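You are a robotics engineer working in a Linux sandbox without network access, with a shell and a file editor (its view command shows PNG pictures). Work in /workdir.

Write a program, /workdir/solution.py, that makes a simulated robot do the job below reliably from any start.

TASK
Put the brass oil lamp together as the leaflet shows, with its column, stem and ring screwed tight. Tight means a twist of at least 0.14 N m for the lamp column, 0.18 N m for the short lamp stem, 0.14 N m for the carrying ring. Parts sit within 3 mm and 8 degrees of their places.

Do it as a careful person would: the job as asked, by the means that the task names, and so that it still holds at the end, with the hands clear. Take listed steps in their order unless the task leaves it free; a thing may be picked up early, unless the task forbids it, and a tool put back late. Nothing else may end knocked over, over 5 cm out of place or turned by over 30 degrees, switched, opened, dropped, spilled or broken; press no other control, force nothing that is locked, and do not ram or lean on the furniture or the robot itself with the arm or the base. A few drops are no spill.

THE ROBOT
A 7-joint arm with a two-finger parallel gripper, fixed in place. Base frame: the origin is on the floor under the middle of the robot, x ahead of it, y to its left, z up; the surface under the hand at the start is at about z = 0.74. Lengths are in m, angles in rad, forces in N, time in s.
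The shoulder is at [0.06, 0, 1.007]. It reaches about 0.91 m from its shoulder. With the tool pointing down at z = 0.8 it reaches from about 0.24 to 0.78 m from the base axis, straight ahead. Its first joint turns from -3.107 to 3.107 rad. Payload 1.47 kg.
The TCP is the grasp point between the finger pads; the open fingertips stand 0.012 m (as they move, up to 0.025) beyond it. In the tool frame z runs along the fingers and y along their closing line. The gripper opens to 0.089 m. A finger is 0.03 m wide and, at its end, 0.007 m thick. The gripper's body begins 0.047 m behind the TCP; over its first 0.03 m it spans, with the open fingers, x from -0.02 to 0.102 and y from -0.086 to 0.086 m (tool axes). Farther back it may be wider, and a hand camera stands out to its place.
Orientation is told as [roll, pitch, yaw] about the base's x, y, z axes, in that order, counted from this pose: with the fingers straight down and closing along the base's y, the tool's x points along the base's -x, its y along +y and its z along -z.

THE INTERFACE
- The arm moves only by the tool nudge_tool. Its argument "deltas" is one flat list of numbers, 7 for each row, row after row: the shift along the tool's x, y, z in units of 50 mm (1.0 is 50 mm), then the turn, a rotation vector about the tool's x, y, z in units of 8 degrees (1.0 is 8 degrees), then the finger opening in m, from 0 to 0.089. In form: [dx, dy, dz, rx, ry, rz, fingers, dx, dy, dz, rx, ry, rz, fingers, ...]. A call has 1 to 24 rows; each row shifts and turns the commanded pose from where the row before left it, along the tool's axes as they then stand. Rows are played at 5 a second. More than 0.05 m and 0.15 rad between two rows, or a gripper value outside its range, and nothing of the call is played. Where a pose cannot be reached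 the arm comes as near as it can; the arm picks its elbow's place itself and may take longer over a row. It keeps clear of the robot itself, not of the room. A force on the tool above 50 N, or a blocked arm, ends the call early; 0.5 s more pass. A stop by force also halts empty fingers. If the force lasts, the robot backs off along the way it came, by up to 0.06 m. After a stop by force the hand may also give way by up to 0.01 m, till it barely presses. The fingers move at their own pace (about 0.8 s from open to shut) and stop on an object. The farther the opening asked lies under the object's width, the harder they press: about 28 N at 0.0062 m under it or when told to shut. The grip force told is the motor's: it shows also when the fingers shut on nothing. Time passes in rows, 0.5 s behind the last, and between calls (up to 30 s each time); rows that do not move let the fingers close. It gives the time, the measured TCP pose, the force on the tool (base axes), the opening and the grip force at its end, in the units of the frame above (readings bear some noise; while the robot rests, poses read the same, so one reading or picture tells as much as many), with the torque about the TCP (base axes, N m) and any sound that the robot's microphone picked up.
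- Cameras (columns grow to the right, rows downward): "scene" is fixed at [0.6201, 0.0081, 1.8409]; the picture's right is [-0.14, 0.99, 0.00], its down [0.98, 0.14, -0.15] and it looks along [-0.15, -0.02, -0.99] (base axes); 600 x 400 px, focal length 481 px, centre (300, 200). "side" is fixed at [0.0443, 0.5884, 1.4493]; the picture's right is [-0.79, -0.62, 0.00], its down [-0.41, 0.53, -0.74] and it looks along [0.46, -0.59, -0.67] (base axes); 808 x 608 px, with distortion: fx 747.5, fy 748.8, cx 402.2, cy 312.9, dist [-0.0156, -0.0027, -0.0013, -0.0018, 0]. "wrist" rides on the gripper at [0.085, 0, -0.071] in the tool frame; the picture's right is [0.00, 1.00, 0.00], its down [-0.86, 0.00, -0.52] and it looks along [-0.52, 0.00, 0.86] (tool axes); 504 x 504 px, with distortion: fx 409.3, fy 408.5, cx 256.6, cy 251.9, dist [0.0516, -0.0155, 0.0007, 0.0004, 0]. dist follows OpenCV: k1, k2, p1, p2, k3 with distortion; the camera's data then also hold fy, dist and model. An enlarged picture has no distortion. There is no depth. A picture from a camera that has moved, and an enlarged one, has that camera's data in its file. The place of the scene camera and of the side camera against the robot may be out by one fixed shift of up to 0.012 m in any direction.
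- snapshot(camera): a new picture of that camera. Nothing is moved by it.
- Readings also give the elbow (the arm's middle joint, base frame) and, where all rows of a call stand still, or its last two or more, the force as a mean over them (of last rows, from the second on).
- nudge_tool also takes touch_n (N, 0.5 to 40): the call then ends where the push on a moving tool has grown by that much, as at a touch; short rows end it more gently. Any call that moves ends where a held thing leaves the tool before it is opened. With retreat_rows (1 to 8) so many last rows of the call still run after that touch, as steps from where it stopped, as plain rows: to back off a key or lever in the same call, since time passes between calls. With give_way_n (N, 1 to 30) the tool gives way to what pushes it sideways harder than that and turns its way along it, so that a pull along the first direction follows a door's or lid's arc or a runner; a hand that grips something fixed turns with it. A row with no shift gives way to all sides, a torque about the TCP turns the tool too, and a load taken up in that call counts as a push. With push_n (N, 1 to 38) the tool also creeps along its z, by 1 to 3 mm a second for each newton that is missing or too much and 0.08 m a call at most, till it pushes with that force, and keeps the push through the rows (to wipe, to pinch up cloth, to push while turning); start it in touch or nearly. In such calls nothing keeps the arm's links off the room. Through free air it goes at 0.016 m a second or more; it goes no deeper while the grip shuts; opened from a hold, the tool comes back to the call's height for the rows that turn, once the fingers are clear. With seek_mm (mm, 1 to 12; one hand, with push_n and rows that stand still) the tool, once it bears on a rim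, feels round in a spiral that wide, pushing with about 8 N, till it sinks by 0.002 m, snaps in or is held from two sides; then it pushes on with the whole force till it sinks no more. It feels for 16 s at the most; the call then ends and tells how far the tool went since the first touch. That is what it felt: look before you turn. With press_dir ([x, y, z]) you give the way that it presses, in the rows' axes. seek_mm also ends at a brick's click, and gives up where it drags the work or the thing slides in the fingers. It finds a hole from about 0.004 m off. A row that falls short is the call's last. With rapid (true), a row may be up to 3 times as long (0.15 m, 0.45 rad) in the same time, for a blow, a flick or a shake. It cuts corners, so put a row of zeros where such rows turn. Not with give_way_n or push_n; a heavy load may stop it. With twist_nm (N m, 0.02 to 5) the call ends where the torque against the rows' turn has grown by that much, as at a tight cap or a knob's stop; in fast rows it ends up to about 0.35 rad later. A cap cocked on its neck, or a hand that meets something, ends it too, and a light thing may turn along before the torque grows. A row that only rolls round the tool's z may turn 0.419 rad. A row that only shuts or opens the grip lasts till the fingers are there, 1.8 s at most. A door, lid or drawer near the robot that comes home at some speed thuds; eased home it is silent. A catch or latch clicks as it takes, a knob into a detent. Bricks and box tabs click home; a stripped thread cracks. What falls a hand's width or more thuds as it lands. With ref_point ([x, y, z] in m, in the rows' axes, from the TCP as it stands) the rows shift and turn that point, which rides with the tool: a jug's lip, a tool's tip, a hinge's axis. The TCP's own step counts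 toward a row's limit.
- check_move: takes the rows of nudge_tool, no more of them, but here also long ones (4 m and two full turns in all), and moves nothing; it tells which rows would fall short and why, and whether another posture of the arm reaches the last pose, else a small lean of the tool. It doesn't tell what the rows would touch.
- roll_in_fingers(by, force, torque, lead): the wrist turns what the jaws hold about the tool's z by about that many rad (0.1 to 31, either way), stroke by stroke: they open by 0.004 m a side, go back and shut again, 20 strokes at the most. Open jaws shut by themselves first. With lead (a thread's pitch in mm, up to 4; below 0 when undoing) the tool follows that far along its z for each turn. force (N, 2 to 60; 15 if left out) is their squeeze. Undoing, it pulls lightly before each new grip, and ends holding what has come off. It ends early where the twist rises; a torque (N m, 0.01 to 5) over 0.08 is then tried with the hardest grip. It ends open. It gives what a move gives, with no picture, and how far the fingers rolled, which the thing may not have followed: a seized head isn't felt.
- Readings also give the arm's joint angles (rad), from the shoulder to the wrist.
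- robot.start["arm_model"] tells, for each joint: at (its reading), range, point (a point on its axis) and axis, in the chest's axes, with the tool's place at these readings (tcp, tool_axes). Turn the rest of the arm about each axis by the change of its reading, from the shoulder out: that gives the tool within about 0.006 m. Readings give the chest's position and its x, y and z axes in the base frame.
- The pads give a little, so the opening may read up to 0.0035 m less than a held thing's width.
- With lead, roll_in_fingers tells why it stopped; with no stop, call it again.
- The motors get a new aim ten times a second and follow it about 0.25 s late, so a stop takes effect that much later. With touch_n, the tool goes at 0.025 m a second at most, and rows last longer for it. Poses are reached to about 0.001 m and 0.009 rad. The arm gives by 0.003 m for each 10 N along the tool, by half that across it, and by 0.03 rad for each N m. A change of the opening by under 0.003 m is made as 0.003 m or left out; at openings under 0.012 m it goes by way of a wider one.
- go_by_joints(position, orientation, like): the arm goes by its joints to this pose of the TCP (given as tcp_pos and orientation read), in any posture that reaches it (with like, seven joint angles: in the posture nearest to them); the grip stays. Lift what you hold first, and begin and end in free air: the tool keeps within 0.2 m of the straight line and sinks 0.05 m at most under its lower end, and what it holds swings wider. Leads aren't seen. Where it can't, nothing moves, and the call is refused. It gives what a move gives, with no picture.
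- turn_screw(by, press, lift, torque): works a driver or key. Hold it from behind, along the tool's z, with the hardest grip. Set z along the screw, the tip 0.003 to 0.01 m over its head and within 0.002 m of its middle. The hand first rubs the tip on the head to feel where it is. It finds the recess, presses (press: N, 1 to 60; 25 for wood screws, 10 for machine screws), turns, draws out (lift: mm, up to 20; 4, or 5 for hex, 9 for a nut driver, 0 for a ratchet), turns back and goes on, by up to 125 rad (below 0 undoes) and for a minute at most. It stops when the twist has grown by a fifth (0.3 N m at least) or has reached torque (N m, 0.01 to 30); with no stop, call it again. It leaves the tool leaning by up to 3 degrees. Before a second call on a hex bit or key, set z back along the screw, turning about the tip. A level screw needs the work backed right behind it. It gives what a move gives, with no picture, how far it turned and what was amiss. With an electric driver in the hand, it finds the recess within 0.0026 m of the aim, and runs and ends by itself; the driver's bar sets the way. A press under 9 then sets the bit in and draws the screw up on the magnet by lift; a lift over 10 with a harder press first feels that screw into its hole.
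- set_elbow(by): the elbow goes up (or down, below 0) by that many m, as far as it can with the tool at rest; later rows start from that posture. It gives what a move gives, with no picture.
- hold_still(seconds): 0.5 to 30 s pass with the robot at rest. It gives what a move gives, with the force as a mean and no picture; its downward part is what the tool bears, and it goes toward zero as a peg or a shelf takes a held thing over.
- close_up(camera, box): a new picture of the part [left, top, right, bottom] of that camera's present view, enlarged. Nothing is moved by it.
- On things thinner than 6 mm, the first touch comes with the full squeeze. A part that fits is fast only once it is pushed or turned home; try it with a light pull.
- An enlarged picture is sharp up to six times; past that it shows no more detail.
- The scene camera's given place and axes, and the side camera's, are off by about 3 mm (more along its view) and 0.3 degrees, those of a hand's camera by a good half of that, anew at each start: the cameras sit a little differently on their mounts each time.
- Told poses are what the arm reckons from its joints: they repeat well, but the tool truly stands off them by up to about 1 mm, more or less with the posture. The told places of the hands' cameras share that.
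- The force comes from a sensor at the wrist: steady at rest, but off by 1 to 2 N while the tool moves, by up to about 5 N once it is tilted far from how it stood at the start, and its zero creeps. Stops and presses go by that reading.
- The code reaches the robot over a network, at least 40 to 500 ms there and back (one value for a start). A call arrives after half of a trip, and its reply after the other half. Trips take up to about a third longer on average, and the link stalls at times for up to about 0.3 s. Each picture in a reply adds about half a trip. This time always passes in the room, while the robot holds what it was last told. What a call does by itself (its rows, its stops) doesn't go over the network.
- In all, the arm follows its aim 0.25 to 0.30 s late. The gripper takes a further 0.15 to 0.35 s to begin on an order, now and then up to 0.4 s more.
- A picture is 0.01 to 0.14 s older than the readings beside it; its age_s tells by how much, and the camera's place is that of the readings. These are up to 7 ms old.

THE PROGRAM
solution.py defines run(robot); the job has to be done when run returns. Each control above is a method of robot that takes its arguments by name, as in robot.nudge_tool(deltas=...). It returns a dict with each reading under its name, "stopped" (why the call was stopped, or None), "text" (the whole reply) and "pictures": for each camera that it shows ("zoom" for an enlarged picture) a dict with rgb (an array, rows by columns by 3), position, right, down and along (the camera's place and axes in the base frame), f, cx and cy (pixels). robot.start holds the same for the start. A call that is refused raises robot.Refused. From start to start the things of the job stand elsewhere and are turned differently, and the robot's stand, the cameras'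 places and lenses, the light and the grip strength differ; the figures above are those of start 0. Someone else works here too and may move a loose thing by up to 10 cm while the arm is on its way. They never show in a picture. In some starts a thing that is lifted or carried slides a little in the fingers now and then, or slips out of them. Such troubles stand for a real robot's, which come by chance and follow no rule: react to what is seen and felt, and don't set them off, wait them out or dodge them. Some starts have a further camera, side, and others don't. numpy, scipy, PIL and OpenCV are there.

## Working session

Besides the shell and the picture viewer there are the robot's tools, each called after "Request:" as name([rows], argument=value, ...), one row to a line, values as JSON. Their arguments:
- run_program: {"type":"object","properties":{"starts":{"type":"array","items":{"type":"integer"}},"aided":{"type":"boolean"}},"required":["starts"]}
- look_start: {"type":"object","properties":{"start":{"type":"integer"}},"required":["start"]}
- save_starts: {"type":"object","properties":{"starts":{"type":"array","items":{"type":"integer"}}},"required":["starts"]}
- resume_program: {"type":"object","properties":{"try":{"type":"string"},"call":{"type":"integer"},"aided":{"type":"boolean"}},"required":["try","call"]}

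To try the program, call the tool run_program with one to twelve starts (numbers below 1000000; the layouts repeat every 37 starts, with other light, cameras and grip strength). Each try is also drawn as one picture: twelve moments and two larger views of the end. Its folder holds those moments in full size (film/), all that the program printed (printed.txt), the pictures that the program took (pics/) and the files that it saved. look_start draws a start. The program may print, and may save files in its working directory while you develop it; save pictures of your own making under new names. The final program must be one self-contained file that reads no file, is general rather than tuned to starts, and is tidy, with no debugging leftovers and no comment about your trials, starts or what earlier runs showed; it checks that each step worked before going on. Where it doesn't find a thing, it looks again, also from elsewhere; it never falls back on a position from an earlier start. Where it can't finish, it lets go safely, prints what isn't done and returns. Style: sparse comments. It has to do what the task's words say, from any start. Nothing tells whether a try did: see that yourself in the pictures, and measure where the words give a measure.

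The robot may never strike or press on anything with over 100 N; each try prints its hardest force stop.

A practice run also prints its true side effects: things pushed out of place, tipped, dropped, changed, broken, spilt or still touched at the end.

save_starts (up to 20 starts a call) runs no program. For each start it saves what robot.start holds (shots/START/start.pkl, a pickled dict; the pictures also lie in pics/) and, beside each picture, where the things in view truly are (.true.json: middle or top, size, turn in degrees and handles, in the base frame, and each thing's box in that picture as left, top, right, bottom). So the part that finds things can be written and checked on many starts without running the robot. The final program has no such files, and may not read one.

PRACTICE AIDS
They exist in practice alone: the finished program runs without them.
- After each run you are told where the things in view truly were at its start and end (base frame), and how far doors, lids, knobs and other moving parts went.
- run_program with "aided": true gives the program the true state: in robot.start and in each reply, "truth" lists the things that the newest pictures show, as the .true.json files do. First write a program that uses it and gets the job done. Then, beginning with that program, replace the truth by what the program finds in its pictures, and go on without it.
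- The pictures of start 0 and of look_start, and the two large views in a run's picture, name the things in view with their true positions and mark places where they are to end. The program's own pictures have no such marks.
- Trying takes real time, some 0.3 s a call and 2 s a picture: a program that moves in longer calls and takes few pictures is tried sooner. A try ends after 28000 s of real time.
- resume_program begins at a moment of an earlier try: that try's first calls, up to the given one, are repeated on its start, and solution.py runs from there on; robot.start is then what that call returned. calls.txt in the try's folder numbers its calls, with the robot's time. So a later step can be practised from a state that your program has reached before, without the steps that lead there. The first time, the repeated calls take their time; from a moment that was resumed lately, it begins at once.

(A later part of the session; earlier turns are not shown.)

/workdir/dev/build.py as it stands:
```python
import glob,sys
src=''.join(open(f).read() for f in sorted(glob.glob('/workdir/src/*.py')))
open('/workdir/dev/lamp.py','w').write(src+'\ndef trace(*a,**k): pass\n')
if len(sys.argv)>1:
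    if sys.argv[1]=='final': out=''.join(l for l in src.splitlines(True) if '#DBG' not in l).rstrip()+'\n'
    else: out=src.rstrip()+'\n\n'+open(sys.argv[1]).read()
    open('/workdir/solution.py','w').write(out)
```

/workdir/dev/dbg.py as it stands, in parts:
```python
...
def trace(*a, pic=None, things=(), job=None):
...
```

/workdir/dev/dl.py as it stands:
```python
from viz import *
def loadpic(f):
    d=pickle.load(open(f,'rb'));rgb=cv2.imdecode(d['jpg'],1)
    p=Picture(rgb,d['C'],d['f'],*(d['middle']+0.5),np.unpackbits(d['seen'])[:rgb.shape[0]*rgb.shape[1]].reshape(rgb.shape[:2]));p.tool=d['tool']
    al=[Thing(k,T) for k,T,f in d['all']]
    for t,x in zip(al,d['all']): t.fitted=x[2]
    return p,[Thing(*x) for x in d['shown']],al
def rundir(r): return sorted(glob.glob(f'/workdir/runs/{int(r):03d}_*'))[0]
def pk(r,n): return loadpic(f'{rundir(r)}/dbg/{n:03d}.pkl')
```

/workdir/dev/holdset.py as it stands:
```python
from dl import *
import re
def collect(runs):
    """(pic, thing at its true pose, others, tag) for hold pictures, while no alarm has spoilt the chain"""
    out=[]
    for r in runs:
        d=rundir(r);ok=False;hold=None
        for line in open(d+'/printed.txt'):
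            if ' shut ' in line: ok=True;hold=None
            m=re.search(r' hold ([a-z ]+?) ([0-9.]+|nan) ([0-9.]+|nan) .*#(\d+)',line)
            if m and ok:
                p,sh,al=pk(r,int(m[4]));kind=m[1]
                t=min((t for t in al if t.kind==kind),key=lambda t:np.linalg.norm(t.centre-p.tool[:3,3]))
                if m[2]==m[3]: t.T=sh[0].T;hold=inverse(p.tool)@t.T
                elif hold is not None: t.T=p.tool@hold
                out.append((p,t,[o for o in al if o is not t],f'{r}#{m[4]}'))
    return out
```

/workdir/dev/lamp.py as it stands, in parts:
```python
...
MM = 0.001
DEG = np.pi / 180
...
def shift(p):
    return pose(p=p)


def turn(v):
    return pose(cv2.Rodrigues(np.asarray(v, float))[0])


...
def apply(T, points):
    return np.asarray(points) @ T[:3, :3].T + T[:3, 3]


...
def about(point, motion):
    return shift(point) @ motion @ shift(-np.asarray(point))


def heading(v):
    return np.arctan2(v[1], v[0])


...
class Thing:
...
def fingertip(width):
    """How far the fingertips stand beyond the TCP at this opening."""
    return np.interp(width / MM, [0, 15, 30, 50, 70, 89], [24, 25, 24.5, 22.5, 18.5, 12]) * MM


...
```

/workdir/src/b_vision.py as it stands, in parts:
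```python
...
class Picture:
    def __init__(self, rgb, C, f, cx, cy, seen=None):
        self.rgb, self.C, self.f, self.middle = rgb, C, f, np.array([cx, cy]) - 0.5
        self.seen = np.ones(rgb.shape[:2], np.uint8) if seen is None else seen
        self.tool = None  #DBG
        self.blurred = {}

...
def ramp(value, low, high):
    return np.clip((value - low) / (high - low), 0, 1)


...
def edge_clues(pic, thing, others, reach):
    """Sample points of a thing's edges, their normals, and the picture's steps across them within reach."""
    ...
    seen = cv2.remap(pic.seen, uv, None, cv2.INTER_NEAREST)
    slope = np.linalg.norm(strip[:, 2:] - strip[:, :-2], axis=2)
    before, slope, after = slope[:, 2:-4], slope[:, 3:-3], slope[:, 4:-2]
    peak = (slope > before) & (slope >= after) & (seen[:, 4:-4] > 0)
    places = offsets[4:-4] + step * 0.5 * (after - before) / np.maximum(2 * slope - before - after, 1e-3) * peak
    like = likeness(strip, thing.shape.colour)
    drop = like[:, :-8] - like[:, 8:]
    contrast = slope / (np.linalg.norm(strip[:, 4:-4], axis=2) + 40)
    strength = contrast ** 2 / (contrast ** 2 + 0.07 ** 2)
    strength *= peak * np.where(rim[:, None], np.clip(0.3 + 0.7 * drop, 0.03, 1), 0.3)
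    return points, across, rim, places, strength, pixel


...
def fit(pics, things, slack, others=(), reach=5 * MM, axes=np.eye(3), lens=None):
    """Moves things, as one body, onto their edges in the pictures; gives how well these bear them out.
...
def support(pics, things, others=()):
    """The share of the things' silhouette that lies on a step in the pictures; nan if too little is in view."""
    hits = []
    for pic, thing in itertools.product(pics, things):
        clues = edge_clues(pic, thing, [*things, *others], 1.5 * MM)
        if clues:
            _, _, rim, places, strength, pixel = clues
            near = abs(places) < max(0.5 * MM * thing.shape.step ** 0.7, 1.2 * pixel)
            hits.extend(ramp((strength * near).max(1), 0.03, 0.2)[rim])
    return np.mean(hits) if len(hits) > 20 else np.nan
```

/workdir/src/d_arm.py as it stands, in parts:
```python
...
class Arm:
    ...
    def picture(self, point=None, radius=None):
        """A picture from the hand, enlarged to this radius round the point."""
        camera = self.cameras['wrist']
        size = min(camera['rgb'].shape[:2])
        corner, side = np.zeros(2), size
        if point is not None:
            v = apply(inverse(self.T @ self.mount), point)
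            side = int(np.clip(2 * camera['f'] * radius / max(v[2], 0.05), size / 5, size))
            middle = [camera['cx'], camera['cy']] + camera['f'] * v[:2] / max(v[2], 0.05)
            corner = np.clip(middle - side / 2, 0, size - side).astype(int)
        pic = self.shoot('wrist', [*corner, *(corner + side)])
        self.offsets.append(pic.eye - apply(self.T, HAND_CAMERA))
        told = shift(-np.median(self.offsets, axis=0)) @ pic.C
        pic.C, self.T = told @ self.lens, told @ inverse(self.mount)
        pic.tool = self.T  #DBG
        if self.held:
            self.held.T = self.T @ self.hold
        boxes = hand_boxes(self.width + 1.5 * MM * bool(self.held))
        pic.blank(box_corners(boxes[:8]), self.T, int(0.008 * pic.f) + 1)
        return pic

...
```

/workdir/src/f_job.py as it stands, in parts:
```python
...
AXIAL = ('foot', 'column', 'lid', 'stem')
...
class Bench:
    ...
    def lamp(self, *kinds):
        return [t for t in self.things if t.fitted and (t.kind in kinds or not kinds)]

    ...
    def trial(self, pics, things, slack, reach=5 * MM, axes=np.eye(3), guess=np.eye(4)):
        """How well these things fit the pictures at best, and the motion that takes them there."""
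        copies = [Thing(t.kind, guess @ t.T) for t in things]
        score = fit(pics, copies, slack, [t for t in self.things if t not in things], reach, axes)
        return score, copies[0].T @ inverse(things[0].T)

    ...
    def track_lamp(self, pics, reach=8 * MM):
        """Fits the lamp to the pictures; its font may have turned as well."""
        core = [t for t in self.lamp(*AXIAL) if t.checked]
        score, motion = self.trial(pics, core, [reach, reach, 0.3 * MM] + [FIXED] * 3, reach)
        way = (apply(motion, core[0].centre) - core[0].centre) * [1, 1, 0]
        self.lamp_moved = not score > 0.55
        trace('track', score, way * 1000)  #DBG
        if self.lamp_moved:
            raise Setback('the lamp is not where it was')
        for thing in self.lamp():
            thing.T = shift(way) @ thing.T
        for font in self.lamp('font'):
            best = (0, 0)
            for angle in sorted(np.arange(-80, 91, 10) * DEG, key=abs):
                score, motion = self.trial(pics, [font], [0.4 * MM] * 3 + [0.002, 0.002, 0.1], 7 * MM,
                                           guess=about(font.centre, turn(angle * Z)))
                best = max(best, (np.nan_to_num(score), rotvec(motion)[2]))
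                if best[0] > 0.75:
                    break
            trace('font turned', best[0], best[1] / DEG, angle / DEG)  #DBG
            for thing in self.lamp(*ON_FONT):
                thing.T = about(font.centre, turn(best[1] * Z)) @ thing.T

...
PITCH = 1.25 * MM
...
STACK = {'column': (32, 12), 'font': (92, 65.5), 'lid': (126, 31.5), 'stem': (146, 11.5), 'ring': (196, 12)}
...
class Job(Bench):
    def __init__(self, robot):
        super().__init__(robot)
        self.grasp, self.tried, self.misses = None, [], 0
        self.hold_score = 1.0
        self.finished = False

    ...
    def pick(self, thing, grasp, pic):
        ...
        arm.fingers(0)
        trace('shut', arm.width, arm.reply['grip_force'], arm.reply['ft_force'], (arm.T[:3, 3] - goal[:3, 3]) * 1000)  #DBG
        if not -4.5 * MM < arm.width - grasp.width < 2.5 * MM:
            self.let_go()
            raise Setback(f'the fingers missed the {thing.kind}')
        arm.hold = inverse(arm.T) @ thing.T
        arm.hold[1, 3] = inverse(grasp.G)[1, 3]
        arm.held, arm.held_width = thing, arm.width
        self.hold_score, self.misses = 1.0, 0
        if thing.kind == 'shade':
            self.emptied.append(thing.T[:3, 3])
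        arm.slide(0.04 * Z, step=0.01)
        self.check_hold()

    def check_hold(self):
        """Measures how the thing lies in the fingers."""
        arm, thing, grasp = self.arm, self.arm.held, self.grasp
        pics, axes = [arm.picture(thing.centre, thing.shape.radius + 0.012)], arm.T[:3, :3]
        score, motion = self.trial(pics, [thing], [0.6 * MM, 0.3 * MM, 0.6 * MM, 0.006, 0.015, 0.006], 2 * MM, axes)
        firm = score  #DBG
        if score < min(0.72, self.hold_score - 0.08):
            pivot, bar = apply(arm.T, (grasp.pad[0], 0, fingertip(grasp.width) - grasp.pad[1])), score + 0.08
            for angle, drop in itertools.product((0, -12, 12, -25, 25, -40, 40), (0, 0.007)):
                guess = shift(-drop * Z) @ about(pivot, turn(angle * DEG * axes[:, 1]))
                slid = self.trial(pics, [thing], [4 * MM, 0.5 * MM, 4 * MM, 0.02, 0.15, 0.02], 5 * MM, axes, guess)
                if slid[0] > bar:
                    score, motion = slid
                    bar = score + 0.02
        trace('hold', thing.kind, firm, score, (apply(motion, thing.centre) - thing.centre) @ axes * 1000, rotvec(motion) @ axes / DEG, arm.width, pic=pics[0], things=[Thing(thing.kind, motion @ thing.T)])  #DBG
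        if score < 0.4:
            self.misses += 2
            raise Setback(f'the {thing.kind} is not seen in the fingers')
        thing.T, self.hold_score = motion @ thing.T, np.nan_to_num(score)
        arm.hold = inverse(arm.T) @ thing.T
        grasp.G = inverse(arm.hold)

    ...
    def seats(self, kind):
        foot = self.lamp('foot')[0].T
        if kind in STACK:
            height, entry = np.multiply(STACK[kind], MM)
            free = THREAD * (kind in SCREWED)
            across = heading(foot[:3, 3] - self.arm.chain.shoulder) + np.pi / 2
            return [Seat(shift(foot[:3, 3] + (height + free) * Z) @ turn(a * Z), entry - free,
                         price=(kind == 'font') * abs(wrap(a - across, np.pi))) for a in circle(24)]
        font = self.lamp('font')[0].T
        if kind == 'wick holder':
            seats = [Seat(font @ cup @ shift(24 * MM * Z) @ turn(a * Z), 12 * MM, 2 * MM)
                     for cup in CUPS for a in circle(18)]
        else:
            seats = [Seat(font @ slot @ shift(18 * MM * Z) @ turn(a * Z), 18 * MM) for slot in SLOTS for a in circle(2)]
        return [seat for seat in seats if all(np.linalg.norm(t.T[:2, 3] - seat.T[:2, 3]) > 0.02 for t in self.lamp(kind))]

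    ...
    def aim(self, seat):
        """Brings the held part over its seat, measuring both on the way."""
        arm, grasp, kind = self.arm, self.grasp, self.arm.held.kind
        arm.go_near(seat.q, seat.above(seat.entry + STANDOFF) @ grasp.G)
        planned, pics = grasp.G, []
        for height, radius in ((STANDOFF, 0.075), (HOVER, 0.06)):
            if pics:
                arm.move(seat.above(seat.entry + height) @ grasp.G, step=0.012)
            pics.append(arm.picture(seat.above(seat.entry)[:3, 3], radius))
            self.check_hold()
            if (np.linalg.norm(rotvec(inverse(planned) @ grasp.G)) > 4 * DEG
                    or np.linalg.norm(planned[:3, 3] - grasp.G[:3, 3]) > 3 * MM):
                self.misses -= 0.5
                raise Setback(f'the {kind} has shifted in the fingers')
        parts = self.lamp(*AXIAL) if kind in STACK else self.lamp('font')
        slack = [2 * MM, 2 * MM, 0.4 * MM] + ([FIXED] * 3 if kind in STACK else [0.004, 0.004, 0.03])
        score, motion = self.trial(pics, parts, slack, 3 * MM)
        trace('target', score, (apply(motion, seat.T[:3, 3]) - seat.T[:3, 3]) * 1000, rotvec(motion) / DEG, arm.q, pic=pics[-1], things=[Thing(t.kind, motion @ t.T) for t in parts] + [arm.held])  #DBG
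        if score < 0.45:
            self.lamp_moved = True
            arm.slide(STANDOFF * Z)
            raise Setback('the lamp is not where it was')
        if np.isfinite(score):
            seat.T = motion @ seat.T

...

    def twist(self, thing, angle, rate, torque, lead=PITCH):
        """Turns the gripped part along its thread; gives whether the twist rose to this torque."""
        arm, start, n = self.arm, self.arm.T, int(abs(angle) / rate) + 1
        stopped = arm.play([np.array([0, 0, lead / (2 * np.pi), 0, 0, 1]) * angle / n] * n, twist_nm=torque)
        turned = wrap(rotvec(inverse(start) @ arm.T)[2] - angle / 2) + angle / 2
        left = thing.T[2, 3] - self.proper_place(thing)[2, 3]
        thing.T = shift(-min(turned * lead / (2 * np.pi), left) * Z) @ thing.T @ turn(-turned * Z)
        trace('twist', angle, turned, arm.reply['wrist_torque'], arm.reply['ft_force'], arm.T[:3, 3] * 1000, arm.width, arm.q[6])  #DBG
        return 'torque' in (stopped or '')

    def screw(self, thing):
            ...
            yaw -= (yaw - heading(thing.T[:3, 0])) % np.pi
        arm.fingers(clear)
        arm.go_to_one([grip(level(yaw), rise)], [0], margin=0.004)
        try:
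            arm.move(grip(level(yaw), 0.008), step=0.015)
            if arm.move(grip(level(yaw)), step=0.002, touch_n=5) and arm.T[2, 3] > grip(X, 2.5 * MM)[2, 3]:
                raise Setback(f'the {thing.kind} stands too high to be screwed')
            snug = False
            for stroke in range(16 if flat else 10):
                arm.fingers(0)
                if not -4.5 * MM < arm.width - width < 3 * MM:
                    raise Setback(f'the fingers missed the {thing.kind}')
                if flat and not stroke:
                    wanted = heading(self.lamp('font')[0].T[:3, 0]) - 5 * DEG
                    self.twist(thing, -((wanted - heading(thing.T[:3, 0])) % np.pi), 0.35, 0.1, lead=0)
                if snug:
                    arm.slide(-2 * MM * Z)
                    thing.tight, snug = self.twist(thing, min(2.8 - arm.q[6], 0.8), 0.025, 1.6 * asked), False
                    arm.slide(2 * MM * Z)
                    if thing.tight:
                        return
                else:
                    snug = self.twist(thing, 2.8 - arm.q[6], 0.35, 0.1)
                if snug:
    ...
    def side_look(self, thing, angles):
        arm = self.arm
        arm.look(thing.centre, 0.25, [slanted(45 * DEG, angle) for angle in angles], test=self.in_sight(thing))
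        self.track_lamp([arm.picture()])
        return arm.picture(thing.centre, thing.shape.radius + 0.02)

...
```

```bash
cd /workdir && python3 - <<'E'
import re
s=open('src/b_vision.py').read()
s=s.replace('''    strength = contrast ** 2 / (contrast ** 2 + 0.07 ** 2)
    strength *= peak * np.where(rim[:, None], np.clip(0.3 + 0.7 * drop, 0.03, 1), 0.3)
    return''','''    strength = contrast ** 2 / (contrast ** 2 + 0.07 ** 2)
    strength *= peak * np.where(rim[:, None], np.clip(0.3 + 0.7 * drop, 0.3 if pic.cluttered else 0.03, 1), 0.3)
    return''')
s=s.replace('''        self.tool = None  #DBG
        self.blurred = {}''','''        self.tool = None  #DBG
        self.blurred, self.cluttered = {}, False''')
open('src/b_vision.py','w').write(s)
E
python3 dev/build.py; cat > dev/thold.py <<'E'
from holdset import *
S=collect([23])
print(len(S))
def hits(pic,t,others):
    c=edge_clues(pic,t,others,1.5*MM)
    if c is None: return np.zeros(0),np.zeros(0,bool)
    _,_,rim,places,strength,pixel=c
    near=abs(places)<max(0.5*MM*t.shape.step**0.7,1.2*pixel)
    return ramp((strength*near).max(1),0.03,0.2),rim
for p,t,o,tag in S:
    p.cluttered=True
    ax=p.tool[:3,:3]
    c=Thing(t.kind,t.T.copy())
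    fit([p],[c],[0.6 * MM, 0.3 * MM, 0.6 * MM, 0.006, 0.015, 0.006],o,2*MM,ax)
    h,rim=hits(p,c,o)
    res=[]
    pivot=apply(p.tool,(0,0,0.018))
    for angle, drop in itertools.product((0, -12, 12, -25, 25, -40, 40), (0, 0.007)):
        g=Thing(t.kind,shift(-drop * Z) @ about(pivot, turn(angle * DEG * ax[:, 1]))@t.T)
        fit([p],[g],[4 * MM, 0.5 * MM, 4 * MM, 0.02, 0.15, 0.02],o,5*MM,ax)
        d=np.linalg.norm(g.centre-c.centre)*1000;a=np.degrees(np.arccos(min(1,g.T[:3,2]@c.T[:3,2])))
        hh,rr=hits(p,g,o)
        if d>1.5 or a>4: res.append((round(float((hh-0.5).sum()),1),round(float(hh.mean()),2),len(hh),round(d,1),round(a)))
    print(tag,t.kind,len(h),rim.sum(),h[rim].mean().round(2),h.mean().round(2),(h-0.5).sum().round(1),'| best wrong',max(res) if res else None, max(r[1] for r in res) if res else None,14-len(res))
E
cd dev && time python3 thold.py
```

```text
50
23#12 font 491 362 0.93 0.95 219.6 | best wrong (52.0, 0.6, 519, np.float64(2.7), 9) 0.6 3
23#13 font 491 361 0.93 0.94 217.9 | best wrong (51.5, 0.6, 519, np.float64(2.9), 9) 0.6 3
23#14 font 491 361 0.93 0.95 219.7 | best wrong (54.1, 0.6, 520, np.float64(3.0), 9) 0.6 3
23#19 lid 432 239 0.98 0.99 210.5 | best wrong (75.8, 0.67, 435, np.float64(1.9), 8) 0.67 7
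23#20 lid 431 239 0.99 0.99 211.7 | best wrong (70.3, 0.66, 435, np.float64(3.3), 7) 0.66 7
23#21 lid 432 239 0.99 0.98 207.4 | best wrong (101.8, 0.73, 436, np.float64(2.1), 7) 0.73 6
23#26 stem 384 212 0.97 0.93 166.2 | best wrong (83.8, 0.71, 395, np.float64(5.2), 1) 0.71 4
23#27 stem 385 213 0.98 0.91 157.9 | best wrong (83.4, 0.71, 390, np.float64(3.5), 7) 0.71 3
23#28 stem 385 213 0.97 0.9 154.0 | best wrong (60.3, 0.66, 384, np.float64(0.7), 10) 0.66 3
23#33 ring 349 298 0.99 0.94 154.3 | best wrong (49.0, 0.63, 391, np.float64(6.1), 10) 0.63 7
23#34 ring 345 294 1.0 0.94 151.9 | best wrong (70.1, 0.68, 383, np.float64(7.6), 9) 0.68 7
23#35 ring 345 294 1.0 0.95 153.6 | best wrong (64.9, 0.67, 383, np.float64(8.2), 8) 0.67 6
23#40 wick holder 185 126 0.94 0.94 80.6 | best wrong (47.3, 0.74, 199, np.float64(7.8), 8) 0.74 5
23#41 wick holder 184 125 0.98 0.97 85.6 | best wrong (42.6, 0.76, 164, np.float64(2.6), 19) 0.76 2
23#44 wick holder 198 135 0.99 0.97 93.1 | best wrong (60.8, 0.75, 239, np.float64(10.3), 11) 0.76 4
23#47 wick holder 191 130 0.95 0.96 87.4 | best wrong (88.6, 0.95, 198, np.float64(2.6), 1) 0.95 5
23#48 wick holder 192 131 0.97 0.95 85.9 | best wrong (51.5, 0.74, 213, np.float64(5.2), 8) 0.74 4
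23#49 wick holder 192 131 0.99 0.98 92.3 | best wrong (76.0, 0.87, 205, np.float64(3.8), 4) 0.87 3
23#54 wick holder 230 141 1.0 0.97 109.1 | best wrong (63.1, 0.77, 230, np.float64(2.0), 14) 0.77 7
23#58 wick holder 225 135 0.97 0.95 101.5 | best wrong (52.2, 0.75, 209, np.float64(0.6), 16) 0.75 6
23#59 wick holder 225 135 0.97 0.95 100.3 | best wrong (53.3, 0.76, 206, np.float64(2.0), 20) 0.76 3
23#62 wick holder 226 135 0.96 0.94 98.7 | best wrong (54.0, 0.74, 229, np.float64(2.2), 13) 0.74 2
23#63 wick holder 225 134 0.96 0.94 98.5 | best wrong (64.7, 0.78, 227, np.float64(1.1), 7) 0.78 2
23#66 wick holder 193 132 0.95 0.95 86.3 | best wrong (38.4, 0.68, 217, np.float64(14.0), 24) 0.68 6
23#67 wick holder 193 132 0.97 0.98 92.9 | best wrong (36.5, 0.68, 201, np.float64(8.0), 13) 0.7 3
23#68 wick holder 193 132 0.97 0.98 91.8 | best wrong (54.5, 0.75, 214, np.float64(5.5), 23) 0.75 3
23#73 wick holder 195 133 0.95 0.96 89.6 | best wrong (47.0, 0.76, 180, np.float64(2.4), 12) 0.76 5
23#74 wick holder 195 133 0.99 0.98 94.3 | best wrong (51.6, 0.78, 182, np.float64(2.6), 12) 0.78 5
23#75 wick holder 192 131 0.96 0.97 89.5 | best wrong (50.3, 0.72, 224, np.float64(5.0), 25) 0.75 3
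23#80 wick holder 233 140 0.93 0.91 95.6 | best wrong (49.5, 0.71, 232, np.float64(2.3), 13) 0.71 2
23#81 wick holder 232 140 0.98 0.97 108.0 | best wrong (73.0, 0.82, 230, np.float64(0.3), 6) 0.82 2
23#84 wick holder 225 135 0.95 0.91 93.1 | best wrong (66.4, 0.79, 227, np.float64(2.2), 13) 0.79 2
23#85 wick holder 225 135 0.95 0.94 98.6 | best wrong (65.9, 0.79, 224, np.float64(0.1), 7) 0.79 3
23#86 wick holder 226 136 0.97 0.94 99.0 | best wrong (62.2, 0.77, 228, np.float64(2.3), 14) 0.77 3
23#90 wick holder 186 127 0.94 0.96 85.2 | best wrong (42.6, 0.73, 189, np.float64(12.0), 25) 0.73 6
23#91 wick holder 188 129 0.95 0.97 88.1 | best wrong (44.7, 0.74, 183, np.float64(6.0), 12) 0.74 3
23#96 wick holder 188 129 0.95 0.96 86.7 | best wrong (40.1, 0.71, 187, np.float64(10.9), 25) 0.76 4
23#97 wick holder 187 128 0.96 0.97 88.8 | best wrong (42.7, 0.73, 183, np.float64(5.6), 12) 0.77 3
23#101 wick holder 208 147 0.93 0.89 80.3 | best wrong (70.4, 0.83, 213, np.float64(1.5), 7) 0.83 9
23#102 wick holder 210 149 0.97 0.94 92.7 | best wrong (72.5, 0.82, 227, np.float64(2.7), 5) 0.82 4
23#103 wick holder 210 149 0.92 0.91 85.1 | best wrong (55.7, 0.7, 276, np.float64(11.4), 19) 0.71 4
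23#108 wick holder 186 127 0.97 0.98 88.8 | best wrong (37.8, 0.69, 199, np.float64(13.1), 24) 0.69 6
23#109 wick holder 187 128 0.97 0.98 89.5 | best wrong (46.6, 0.75, 185, np.float64(8.3), 21) 0.75 4
23#110 wick holder 187 128 0.96 0.97 88.5 | best wrong (43.2, 0.74, 183, np.float64(7.3), 21) 0.74 3
23#115 shade 157 151 0.99 0.98 75.2 | best wrong (80.4, 0.86, 225, np.float64(5.5), 18) 0.97 0
23#116 shade 159 153 0.98 0.97 75.1 | best wrong (81.1, 0.95, 181, np.float64(7.3), 3) 0.95 1
23#117 shade 157 151 0.98 0.98 75.1 | best wrong (80.4, 0.94, 184, np.float64(7.3), 9) 0.94 1
23#122 shade 154 148 0.98 0.96 71.4 | best wrong (81.6, 0.95, 183, np.float64(9.7), 9) 0.97 0
23#123 shade 154 148 1.0 1.0 76.3 | best wrong (84.1, 0.96, 184, np.float64(9.1), 10) 0.98 0
23#124 shade 154 148 0.99 0.98 74.4 | best wrong (82.9, 0.96, 180, np.float64(9.5), 10) 0.98 0
real	0m28.117s
user	0m31.268s
sys	0m0.520s
```

```bash
cd /workdir && python3 - <<'E'
s=open('src/b_vision.py').read()
s=s.replace("hits.extend(ramp((strength * near).max(1), 0.03, 0.2)[rim])","hits.extend(ramp((strength * near).max(1), 0.03, 0.2)[rim | pic.cluttered])")
open('src/b_vision.py','w').write(s)
s=open('src/d_arm.py').read()
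s=s.replace("""        pic.tool = self.T  #DBG
        if self.held:
            self.held.T = self.T @ self.hold
""","""        pic.tool = self.T  #DBG
        if self.held:
            self.held.T, pic.cluttered = self.T @ self.hold, True
""")
open('src/d_arm.py','w').write(s)
s=open('src/f_job.py').read()
old=s[s.index("        firm = score  #DBG\n"):s.index("        trace('hold', thing.kind")]
new='''        firm = score  #DBG
        pivot, bar = apply(arm.T, (grasp.pad[0], 0, fingertip(grasp.width) - grasp.pad[1])), score + 0.06
        for angle, drop in itertools.product((0, -12, 12, -25, 25, -40, 40), (0, 0.007)):
            if not score < 0.88:
                break
            guess = shift(-drop * Z) @ about(pivot, turn(angle * DEG * axes[:, 1]))
            slid = self.trial(pics, [thing], [4 * MM, 0.5 * MM, 4 * MM, 0.02, 0.15, 0.02], 5 * MM, axes, guess)
            if slid[0] > bar:
                score, motion = slid
                bar = score + 0.02
'''
s=s.replace(old,new)
s=s.replace("if score < 0.4:\n            self.misses += 2","if score < 0.6:\n            self.misses += 2")
s=s.replace("thing.T, self.hold_score = motion @ thing.T, np.nan_to_num(score)","thing.T = motion @ thing.T")
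s=s.replace("        self.hold_score, self.misses = 1.0, 0\n","        self.misses = 0\n").replace("        self.hold_score = 1.0\n","")
s=s.replace("parts = self.lamp(*AXIAL) if kind in STACK else self.lamp('font')","parts = self.lamp() if kind in STACK else self.lamp('font')")
s=s.replace("shift(18 * MM * Z) @ turn(a * Z), 18 * MM) for slot","shift(19.7 * MM * Z) @ turn(a * Z), 16.5 * MM) for slot")
s=s.replace('''                if flat and not stroke:
                    wanted = heading(self.lamp('font')[0].T[:3, 0]) - 5 * DEG
                    self.twist(thing, -((wanted - heading(thing.T[:3, 0])) % np.pi), 0.35, 0.1, lead=0)
''','')
s=s.replace("for stroke in range(16 if flat else 10):","for _ in range(16 if flat else 10):")
s=s.replace("def twist(self, thing, angle, rate, torque, lead=PITCH):","def twist(self, thing, angle, rate, torque):").replace("lead / (2 * np.pi)","PITCH / (2 * np.pi)")
s=s.replace('''        for thing in self.lamp():
            thing.T = shift(way) @ thing.T
        for font in''','''        if np.linalg.norm(way) < 2 * MM:
            for pic in pics:
                pic.C = shift(-way) @ pic.C
        else:
            for thing in self.lamp():
                thing.T = shift(way) @ thing.T
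        for font in''')
s=s.replace('''        self.track_lamp([arm.picture()])
        return arm.picture(thing.centre, thing.shape.radius + 0.02)''','''        pics = [arm.picture(), arm.picture(thing.centre, thing.shape.radius + 0.02)]
        self.track_lamp(pics)
        pics[1].cluttered = True
        return pics[1]''')
open('src/f_job.py','w').write(s)
E
python3 dev/build.py dev/dbg.py; grep -n "sits\|track\|target" runs/023*/printed.txt | cut -c1-170 | head -60; cat runs/023*/calls.txt | head -5; ls runs/023*
```

```text
10: 148.7 c93 track 0.8658 [-0.332 -0.451  0.   ] 
11: 148.7 c94 sits column 0.9319 [0.624 0.418 1.168] [ 0.184 -0.078  0.   ] #9
21: 168.3 c112 target 0.8397 [0.514 0.277 0.491] [-0.  0. -0.] [-0.22  -0.136 -0.037  2.285  0.199  1.009 -1.676] #15
25: 185.2 c120 track 0.8244 [ 0.69  -0.165  0.   ] 
27: 185.2 c121 sits font 0.8811 [-0.024  0.207  0.483] [-0.065  0.125 -0.012] #16
37: 204.2 c139 target 0.7309 [-2.201  1.006  0.587] [0. 0. 0.] [-0.166 -0.147 -0.01   2.269  0.002  1.014 -1.749] #22
43: 217.7 c147 track 0.8721 [-0.255 -0.309  0.   ] 
45: 217.7 c148 sits lid 0.8797 [0.12  0.346 0.342] [-0.051  0.144  0.   ] #23
55: 240.6 c168 target 0.5902 [0.45  0.154 0.719] [-0. -0. -0.] [-0.541  0.738  0.012  1.36   0.578  2.136  0.531] #29
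67: 315.5 c207 track 0.874 [-1.16   0.439  0.   ] 
69: 315.5 c208 sits stem 0.8526 [ 0.716 -0.136  0.543] [ 0.053 -0.121 -0.   ] #30
79: 341.6 c227 target 0.8133 [1.442 0.404 0.523] [-0.    -0.001 -0.   ] [-0.813  0.354  0.002  2.066  1.127  1.915 -2.505] #36
95: 436.3 c277 track 0.8868 [ 0.043 -0.049  0.   ] 
97: 436.3 c278 sits ring 0.9662 [0.192 0.026 0.448] [0.182 0.069 2.426] #37
180: 649.2 c435 target 0.8323 [1.164 0.512 0.645] [ 0.018  0.289 -0.127] [ 0.574  0.819 -0.141  1.559 -0.674  2.152  2.604] #69
183: 659.4 c442 track 0.8849 [ 0.652 -0.422  0.   ] 
185: 659.4 c443 sits wick holder 0.9558 [-1.092  0.312  1.208] [-0.18  -0.089  0.   ] #70
195: 676.6 c461 target 0.8353 [0.492 0.71  0.249] [-0.116 -0.009  0.457] [-0.028  0.096 -0.063  2.077  0.007  0.962  2.119] #76
198: 689.5 c469 track 0.9268 [-0.332  0.742  0.   ] 
200: 689.5 c470 sits wick holder 0.9728 [-0.546 -0.136 -0.887] [ 0.065  0.053 -0.   ] #77
271: 882.5 c607 target 0.7067 [ 0.576 -0.576  0.815] [-0.127 -0.095 -0.029] [-0.34   0.78  -0.002  1.107  0.045  1.965  0.019] #104
274: 893.8 c614 track 0.8767 [-0.505  0.139  0.   ] 
276: 893.8 c615 sits wick holder 0.9923 [ 0.172  0.408 -0.088] [ 0.134 -0.026 -0.   ] #105
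286: 918.6 c635 target 0.8973 [ 1.185  0.101 -0.025] [ 0.201 -0.124 -0.135] [-0.906  0.709  0.103  1.754  0.689  2.075 -2.672] #111
290: 929.2 c642 track 0.9009 [1.338 0.775 0.   ] 
292: 929.2 c643 sits wick holder 0.9551 [-1.798 -0.15   0.219] [-0.113 -0.166  0.   ] #112
302: 948.7 c661 target 0.6531 [-0.765 -1.165 -0.149] [ 0.029  0.035 -0.067] [-0.316  0.105 -0.026  1.854  0.016  1.522  0.024] #118
311: 963.6 c671 track 0.8396 [-0.889 -0.707  0.   ] 
313: 963.6 c672 sits shade 0.9003 [0.656 0.731 2.112] [ 0.049 -0.244  0.147] #119
323: 987.9 c691 target 0.8086 [ 0.464 -0.538  0.77 ] [0.207 0.049 0.084] [ 0.077 -0.368 -0.044  2.489 -0.23   0.717 -2.587] #125
328:1000.4 c699 track 0.9196 [ 0.705 -0.461  0.   ] 
330:1000.4 c700 sits shade 0.9549 [0.004 0.39  1.354] [-0.357  0.456 -0.301] #126
1 1.0 s nudge_tool
2 1.1 s close_up
3 1.2 s close_up
4 1.3 s close_up
5 1.4 s close_up
calls.txt
dbg
film
film.png
pics
printed.txt
solution.py
state_105.pkl
state_118.pkl
state_121.pkl
state_132.pkl
state_145.pkl
state_148.pkl
state_159.pkl
state_173.pkl
state_205.pkl
state_208.pkl
state_219.pkl
state_232.pkl
state_275.pkl
state_278.pkl
state_289.pkl
state_292.pkl
state_299.pkl
state_310.pkl
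state_317.pkl
state_328.pkl
state_335.pkl
state_342.pkl
state_346.pkl
state_357.pkl
state_363.pkl
state_376.pkl
state_382.pkl
state_388.pkl
state_399.pkl
state_405.pkl
state_413.pkl
state_427.pkl
state_440.pkl
state_443.pkl
state_454.pkl
state_466.pkl
state_470.pkl
state_481.pkl
state_487.pkl
state_495.pkl
state_510.pkl
state_516.pkl
state_519.pkl
state_527.pkl
state_532.pkl
state_546.pkl
state_552.pkl
state_558.pkl
state_561.pkl
state_572.pkl
state_578.pkl
state_58.pkl
state_586.pkl
state_600.pkl
state_612.pkl
state_615.pkl
state_626.pkl
state_640.pkl
state_643.pkl
state_654.pkl
state_669.pkl
state_672.pkl
state_683.pkl
state_697.pkl
state_700.pkl
state_90.pkl
state_94.pkl
```

Request:
run_program(starts=[1,2,3])

```text
start 1: the program ran to its end; ended at 806 s after 513 calls; force stops 0; side effects: none; picture: runs/024_start1/film.png
truly, at the start (base frame, m): lamp foot middle [0.474, -0.226, 0.762], turned -145.0 degrees; four-beaked oil font middle [0.306, -0.029, 0.758], turned 178.0 degrees; wick holder middle [0.587, -0.083, 0.758], turned 164.0 degrees; wick holder middle [0.464, -0.07, 0.758], turned -159.0 degrees; wick holder middle [0.438, 0.337, 0.758], turned 20.0 degrees; wick holder middle [0.742, 0.181, 0.758], turned -61.0 degrees; font lid middle [0.378, 0.122, 0.75], turned -19.0 degrees; lamp shade middle [0.276, -0.304, 0.793], turned -76.0 degrees; lamp shade middle [0.297, -0.391, 0.793], turned -76.0 degrees; lamp column middle [0.496, -0.393, 0.757], turned -137.0 degrees; short lamp stem middle [0.553, -0.571, 0.765], turned 96.0 degrees; carrying ring middle [0.589, -0.402, 0.755], turned 76.0 degrees; shade block middle [0.286, -0.347, 0.751], turned -76.0 degrees; peg board middle [0.542, -0.475, 0.751], turned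 -92.0 degrees
truly, at the end (base frame, m): lamp foot middle [0.474, -0.225, 0.762], turned -146.0 degrees; four-beaked oil font middle [0.474, -0.225, 0.85], turned -127.0 degrees; wick holder middle [0.484, -0.302, 0.875], turned 157.0 degrees; wick holder middle [0.465, -0.148, 0.875], turned -167.0 degrees; wick holder middle [0.552, -0.214, 0.875], turned -47.0 degrees; wick holder middle [0.397, -0.235, 0.875], turned -109.0 degrees; font lid middle [0.474, -0.225, 0.876], turned -71.0 degrees; lamp shade middle [0.434, -0.277, 0.9], turned -37.0 degrees; lamp shade middle [0.514, -0.172, 0.9], turned 142.0 degrees; lamp column middle [0.474, -0.225, 0.835], turned -90.0 degrees; short lamp stem middle [0.474, -0.225, 0.917], turned -90.0 degrees; carrying ring middle [0.474, -0.225, 0.969], turned -8.0 degrees; leaflet middle [0.733, -0.111, 0.873], turned -90.0 degrees; wick block middle [0.54, 0.13, 0.749], turned -90.0 degrees; shade block middle [0.286, -0.346, 0.751], turned -76.0 degrees
 [ 0.15  -0.335 -0.053] [ 0.128 -0.033  0.   ] #77
 724.2 c456 -- 
 726.9 c459 locate shade 0.9991 [ 0.276 -0.303  0.793] 0.1282 #78
 726.9 c459 plan shade 1.318 2 
 732.4 c462 pick shade 0.9277 [-0.145  0.01   0.278] lean 20.26 [0.    0.008] 0.002 [-0.974  0.11  -0.058  2.112  0.113  1.26   0.25 ] #79
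 738.3 c465 shut 0.0019 24.4 [ 0.  -0.1  0.4] [-0.068 -0.886 -0.262] 
 740.3 c467 hold shade 0.9584 0.9584 [-0.51   0.402  0.149] [0.001 0.06  0.466] 0.0019 #80
 740.3 c467 -- 
 744.1 c471 hold shade 0.9433 0.9433 [-0.15  -0.052 -0.045] [ 0.104  0.184 -0.104] 0.0019 #81
 747.0 c474 hold shade 0.9556 0.9556 [-0.083  0.051  0.145] [-0.191  0.066  0.134] 0.0019 #82
 747.0 c474 target 0.8449 [0.171 0.981 0.172] [-0.119  0.097 -0.041] [-0.646  0.298  0.003  1.599  0.009  1.59   0.009] #83
 753.7 c477 sink 0.015 3.62 [-0.5  0.  -0.5] [-0.03 -0.11 -0.01] 
 755.7 c478 stopped: stopped in row 5: the force on the tool changed by as much as was asked; the commanded pos [-0.9 -0.2  0.3] [ 0.03 -0.14 -0.04] 
 755.7 c478 sink 0.00562 0.1049 [-0.9 -0.2  0.3] [ 0.03 -0.14 -0.04] 
 759.2 c480 -- 
 760.5 c483 track 0.8846 [-0.197  0.977  0.   ] 
 760.5 c483 font turned 0.7875 -0.02423 0 
 760.5 c483 sits shade 0.9593 [ 0.003 -0.36   0.062] [-0.061 -0.121  0.161] #84
 760.5 c483 -- 
 764.8 c486 locate shade 0.9786 [ 0.296 -0.391  0.793] 0.1206 #85
 764.8 c486 plan shade 1.635 7 
 770.4 c489 pick shade 0.9922 [0.677 0.014 1.153] lean 20.25 [0.    0.008] 0.002 [-1.098  0.375  0.019  1.747  0.079  1.361  0.222] #86
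 776.2 c492 shut 0.0019 24.6 [ 0.1 -0.1  0.4] [ 0.389 -1.106 -0.503] 
 778.2 c494 hold shade 0.8802 0.8802 [0.072 0.389 0.42 ] [-0.216 -0.004  0.295] 0.0019 #87
 778.2 c494 -- 
 787.8 c500 hold shade 0.9731 0.9731 [-0.11  -0.082  0.536] [ 0.198  0.04  -0.124] 0.0019 #88
 790.1 c503 hold shade 0.9811 0.9811 [-0.142  0.041  0.375] [-0.152  0.083  0.141] 0.0019 #89
 790.1 c503 target 0.8155 [-0.35   1.699  0.394] [ 0.04  -0.117  0.072] [-0.274 -0.187 -0.049  2.323 -0.194  0.682 -2.674] #90
 797.6 c506 sink 0.015 3.628 [ 3.  -2.2  0.4] [-0.07 -0.03 -0.02] 
 799.6 c507 stopped: stopped in row 5: the force on the tool changed by as much as was asked; the commanded pos [ 1.6 -0.4  1.1] [ 0.06  0.09 -0.03] 
 799.6 c507 sink 0.005628 -0.2876 [ 1.6 -0.4  1.1] [ 0.06  0.09 -0.03] 
 803.1 c509 -- 
 804.9 c512 track 0.8789 [-0.113  0.884  0.   ] 
 804.9 c512 font turned 0.8032 0.4739 0 
 804.9 c512 sits shade 0.9509 [-0.278  0.241  1.675] [ 0.247  0.58  -0.566] #91
 804.9 c512 --

start 2: the program ran to its end; ended at 876 s after 582 calls; force stops 0; side effects: none; picture: runs/024_start2/film.png
truly, at the start (base frame, m): lamp foot middle [0.528, -0.218, 0.762], turned 170.0 degrees; four-beaked oil font middle [0.435, -0.006, 0.758], turned -17.0 degrees; wick holder middle [0.475, 0.21, 0.758], turned 90.0 degrees; wick holder middle [0.691, -0.019, 0.758], turned 145.0 degrees; wick holder middle [0.492, 0.126, 0.758], turned 173.0 degrees; wick holder middle [0.374, -0.186, 0.758], turned 1.0 degrees; font lid middle [0.544, 0.323, 0.75], turned -71.0 degrees; lamp shade middle [0.325, -0.294, 0.793], turned -54.0 degrees; lamp shade middle [0.378, -0.367, 0.793], turned -54.0 degrees; lamp column middle [0.707, -0.223, 0.755], turned 132.0 degrees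; short lamp stem middle [0.38, -0.26, 0.754], turned 58.0 degrees; carrying ring middle [0.694, -0.167, 0.748], turned -165.0 degrees; shade block middle [0.351, -0.33, 0.751], turned -54.0 degrees; peg board middle [0.56, -0.45, 0.751], turned -90.0 degrees
truly, at the end (base frame, m): lamp foot middle [0.528, -0.218, 0.762], turned 170.0 degrees; four-beaked oil font middle [0.528, -0.218, 0.85], turned -127.0 degrees; wick holder middle [0.539, -0.295, 0.875], turned 2.0 degrees; wick holder middle [0.606, -0.207, 0.875], turned 22.0 degrees; wick holder middle [0.451, -0.228, 0.875], turned 87.0 degrees; wick holder middle [0.517, -0.14, 0.875], turned 17.0 degrees; font lid middle [0.528, -0.218, 0.876], turned -104.0 degrees; lamp shade middle [0.489, -0.27, 0.9], turned -37.0 degrees; lamp shade middle [0.568, -0.165, 0.9], turned 143.0 degrees; lamp column middle [0.528, -0.218, 0.835], turned -119.0 degrees; short lamp stem middle [0.528, -0.218, 0.917], turned 60.0 degrees; carrying ring middle [0.528, -0.218, 0.969], turned 172.0 degrees; wick block middle [0.59, 0.13, 0.749], turned -90.0 degrees; leaflet middle [0.85, -0.082, 0.873], turned -90.0 degrees; shade block middle [0.351, -0.33, 0.751], turned -54.0 degrees; peg board middle [0.559, -0.45, 0.751], turned -90.0 degrees
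n shade 1.314 1 
 804.4 c530 pick shade 0.871 [0.514 0.308 0.975] lean 10.07 [-0.008  0.008] 0.002 [-0.634  0.045 -0.218  2.194  0.03   1.079  0.077] #92
 809.8 c533 shut 0.002 19.4 [-0.7 -0.6 -0.1] [ 0.324 -0.128  0.23 ] 
 811.7 c535 hold shade 0.9789 0.9789 [ 0.281 -0.016  0.776] [-0.259 -0.421 -0.005] 0.002 #93
 811.7 c535 -- 
 814.5 c539 hold shade 0.9682 0.9682 [-0.046 -0.028  0.231] [-0.031  0.04   0.004] 0.002 #94
 816.6 c542 hold shade 0.9616 0.9616 [-0.117  0.004  0.2  ] [-0.063 -0.025 -0.029] 0.002 #95
 816.6 c542 target 0.8305 [ 1.279  0.024 -0.639] [ 0.044 -0.003 -0.24 ] [-0.559  0.288 -0.012  1.614  0.009  1.41   0.07 ] #96
 821.9 c545 stopped: stopped in row 7: the force on the tool changed by as much as was asked; the commanded pos [-0.9 -0.6  0.1] [ 0.09 -0.14 -0.04] 
 821.9 c545 sink 0.015 14.71 [-0.9 -0.6  0.1] [ 0.09 -0.14 -0.04] 
 827.4 c546 stopped: stopped in row 2: it sank and bears again, or is held from two sides; the commanded pose i [-1.  -0.4 -0.1] [ 0.12 -0.06 -0.04] 
 827.4 c546 SEEK -1.291 [-1.336  0.381  1.531] 
 830.8 c548 -- 
 832.4 c551 track 0.8833 [ 0.812  0.132 -0.   ] 
 832.4 c551 font turned 0.8299 -0.1707 0 
 832.4 c551 sits shade 0.9501 [-0.723 -0.13   0.124] [-0.353  0.302  0.381] #97
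 832.4 c551 -- 
 836.2 c554 locate shade 0.9925 [ 0.377 -0.366  0.792] 0.1891 #98
 836.2 c554 plan shade 1.425 4 
 841.4 c557 pick shade 0.9716 [0.352 0.204 0.615] lean 19.98 [0.    0.008] 0.002 [-0.831  0.482 -0.051  1.59   0.045  1.421  0.052] #99
 847.0 c560 shut 0.002 19.1 [-0.7 -0.4 -0.1] [-0.196  0.566 -0.671] 
 848.9 c562 hold shade 0.9452 0.9452 [-0.061  0.103  0.456] [-0.372 -0.435  0.138] 0.002 #100
 848.9 c562 -- 
 856.9 c567 hold shade 0.7594 0.9865 [ 0.493 -0.074  9.438] [ 0.012 -2.812  0.054] 0.002 #101
 856.9 c567 SETBACK the shade has shifted in the fingers 
 856.9 c567 -- 
 858.6 c570 hold shade 0.9626 0.9626 [-0.101 -0.019  0.163] [-0.063  0.093  0.028] 0.002 #102
 860.5 c573 hold shade 0.9705 0.9705 [-0.058  0.019  0.155] [-0.105  0.131  0.082] 0.002 #103
 860.5 c573 target 0.8613 [-0.102  0.994 -0.721] [0.19  0.267 0.11 ] [-0.209  0.    -0.066  2.07  -0.152  0.806 -2.683] #104
 867.1 c576 sink 0.015 4.192 [-0.3 -0.7 -0.7] [-0.02 -0.16  0.02] 
 869.0 c577 sink 0.006192 -1.418 [-1.5 -0.3  1.8] [ 0.06 -0.09  0.03] 
 873.2 c579 -- 
 875.0 c582 track 0.8458 [ 0.086  0.25  -0.   ] 
 875.0 c582 font turned 0.7922 -0.02464 0 
 875.0 c582 sits shade 0.9632 [-0.023 -0.03  -0.352] [-0.012  0.225 -0.452] #105
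 875.0 c582 --

start 3: the program ran to its end; ended at 728 s after 498 calls; force stops 0; side effects: none; picture: runs/024_start3/film.png
truly, at the start (base frame, m): lamp foot middle [0.54, 0.274, 0.762], turned 141.0 degrees; four-beaked oil font middle [0.33, 0.39, 0.758], turned -51.0 degrees; wick holder middle [0.597, 0.426, 0.758], turned 101.0 degrees; wick holder middle [0.313, 0.544, 0.758], turned 104.0 degrees; wick holder middle [0.436, 0.582, 0.747], turned -46.0 degrees; wick holder middle [0.643, 0.569, 0.758], turned -129.0 degrees; font lid middle [0.191, 0.69, 0.75], turned 148.0 degrees; lamp shade middle [0.654, 0.121, 0.793], turned -46.0 degrees; lamp shade middle [0.717, 0.056, 0.793], turned -46.0 degrees; lamp column middle [0.756, 0.244, 0.757], turned -91.0 degrees; short lamp stem middle [0.674, 0.382, 0.754], turned 90.0 degrees; carrying ring middle [0.836, 0.279, 0.75], turned 42.0 degrees; shade block middle [0.686, 0.089, 0.751], turned -46.0 degrees; wick block middle [0.428, 0.67, 0.749], turned -44.0 degrees; peg board middle [0.791, 0.26, 0.751], turned -59.0 degrees
truly, at the end (base frame, m): lamp foot middle [0.54, 0.274, 0.762], turned 141.0 degrees; four-beaked oil font middle [0.541, 0.274, 0.85], turned -69.0 degrees; wick holder middle [0.573, 0.345, 0.875], turned 89.0 degrees; wick holder middle [0.612, 0.242, 0.875], turned 55.0 degrees; wick holder middle [0.47, 0.306, 0.875], turned 16.0 degrees; wick holder middle [0.508, 0.203, 0.875], turned -66.0 degrees; font lid middle [0.541, 0.273, 0.876], turned 79.0 degrees; lamp shade middle [0.565, 0.21, 0.9], turned 22.0 degrees; lamp shade middle [0.517, 0.336, 0.9], turned 21.0 degrees; lamp column middle [0.54, 0.274, 0.835], turned 180.0 degrees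; short lamp stem middle [0.54, 0.274, 0.917], turned 72.0 degrees; carrying ring middle [0.54, 0.274, 0.969], turned 29.0 degrees; wick block middle [0.428, 0.67, 0.749], turned -44.0 degrees; leaflet middle [0.84, 0.561, 0.873], turned -43.0 degrees
[-0.2  0.1  3.1] [-0.04 -0.04  0.1 ] 
 652.8 c434 -- 
 653.9 c437 track 0.8745 [-0.064  0.154 -0.   ] 
 653.9 c437 font turned 0.8946 0.1265 0 
 653.9 c437 sits wick holder 0.9605 [-0.347 -0.086  0.417] [ 0.115 -0.085 -0.   ] #72
 653.9 c437 -- 
 658.8 c441 locate shade 0.9942 [0.654 0.121 0.792] 0.1367 #73
 658.8 c441 plan shade 1.451 7 
 663.3 c444 pick shade 0.8675 [0.497 0.305 0.953] lean 10.29 [-0.004  0.008] 0.002 [0.113 0.651 0.019 1.33  0.136 1.272 0.89 ] #74
 668.8 c447 shut 0.002 24.6 [0.6 0.7 0.6] [-0.47  -0.518 -0.833] 
 670.6 c449 hold shade 0.9247 0.9247 [-0.081  0.044  0.593] [-0.436 -0.247  0.959] 0.002 #75
 670.6 c449 -- 
 674.3 c453 hold shade 0.9163 0.9163 [-0.169 -0.125  0.274] [ 0.061 -0.022  0.216] 0.002 #76
 676.9 c456 hold shade 0.8765 0.8765 [-0.132  0.091  0.255] [-0.19   0.115  0.085] 0.002 #77
 676.9 c456 target 0.7924 [ 0.734 -0.541 -0.44 ] [ 0.109 -0.083  0.016] [0.386 0.424 0.009 1.421 0.009 1.457 0.009] #78
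 683.5 c459 sink 0.015 4.523 [ 0.1 -1.1  0.1] [-0.2   0.06  0.  ] 
 685.3 c460 sink 0.006523 -0.6562 [-0.5 -1.4  3.1] [-0.25  0.12  0.  ] 
 688.6 c462 -- 
 690.0 c465 track 0.8328 [-0.409 -0.18  -0.   ] 
 690.0 c465 font turned 0.8535 -0.001223 0 
 690.0 c465 sits shade 0.8868 [ 0.147  1.191 -1.395] [ 1.968 -0.498  1.587] #79
 690.0 c465 -- 
 694.1 c468 locate shade 0.9717 [0.716 0.056 0.792] 0.07187 #80
 694.1 c468 plan shade 1.634 7 
 698.1 c471 pick shade 0.989 [-0.417 -0.684  1.339] lean 0.1127 [0.008 0.008] 0.002 [ 0.093  0.71   0.005  1.243 -0.005  1.187  0.895] #81
 703.4 c474 shut 0.002 24.3 [0.4 0.6 0.4] [0.177 0.007 0.618] 
 705.2 c476 hold shade 0.9926 0.9926 [0.148 0.384 0.713] [-0.062 -0.023  0.072] 0.002 #82
 705.2 c476 -- 
 710.8 c481 hold shade 0.9833 0.9833 [-0.153  0.072  0.334] [ 0.185 -0.179 -0.256] 0.002 #83
 712.8 c484 hold shade 0.9612 0.9612 [-0.195  0.086  0.291] [-0.052 -0.039 -0.095] 0.002 #84
 712.8 c484 target 0.8332 [ 0.957 -0.286 -0.316] [ 0.15  -0.11  -0.156] [ 0.576  0.29   0.07   1.639 -0.016  1.208  0.293] #85
 719.0 c487 sink 0.015 3.097 [ 0.5  0.  -0.3] [-0.12  0.05  0.  ] 
 721.0 c488 stopped: stopped in row 5: the force on the tool changed by as much as was asked; the commanded pos [0.1 0.2 0.7] [-0.12  0.04  0.  ] 
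 721.0 c488 sink 0.005097 -1.103 [0.1 0.2 0.7] [-0.12  0.04  0.  ] 
 725.2 c490 -- 
 727.5 c493 track 0.8159 [ 0.528 -0.604 -0.   ] 
 727.5 c493 font turned 0.8611 -0.08911 0 
 727.5 c493 sits shade 0.9422 [ 0.131  0.163 -1.35 ] [-0.058  0.273 -0.59 ] #86
 727.5 c493 --
```

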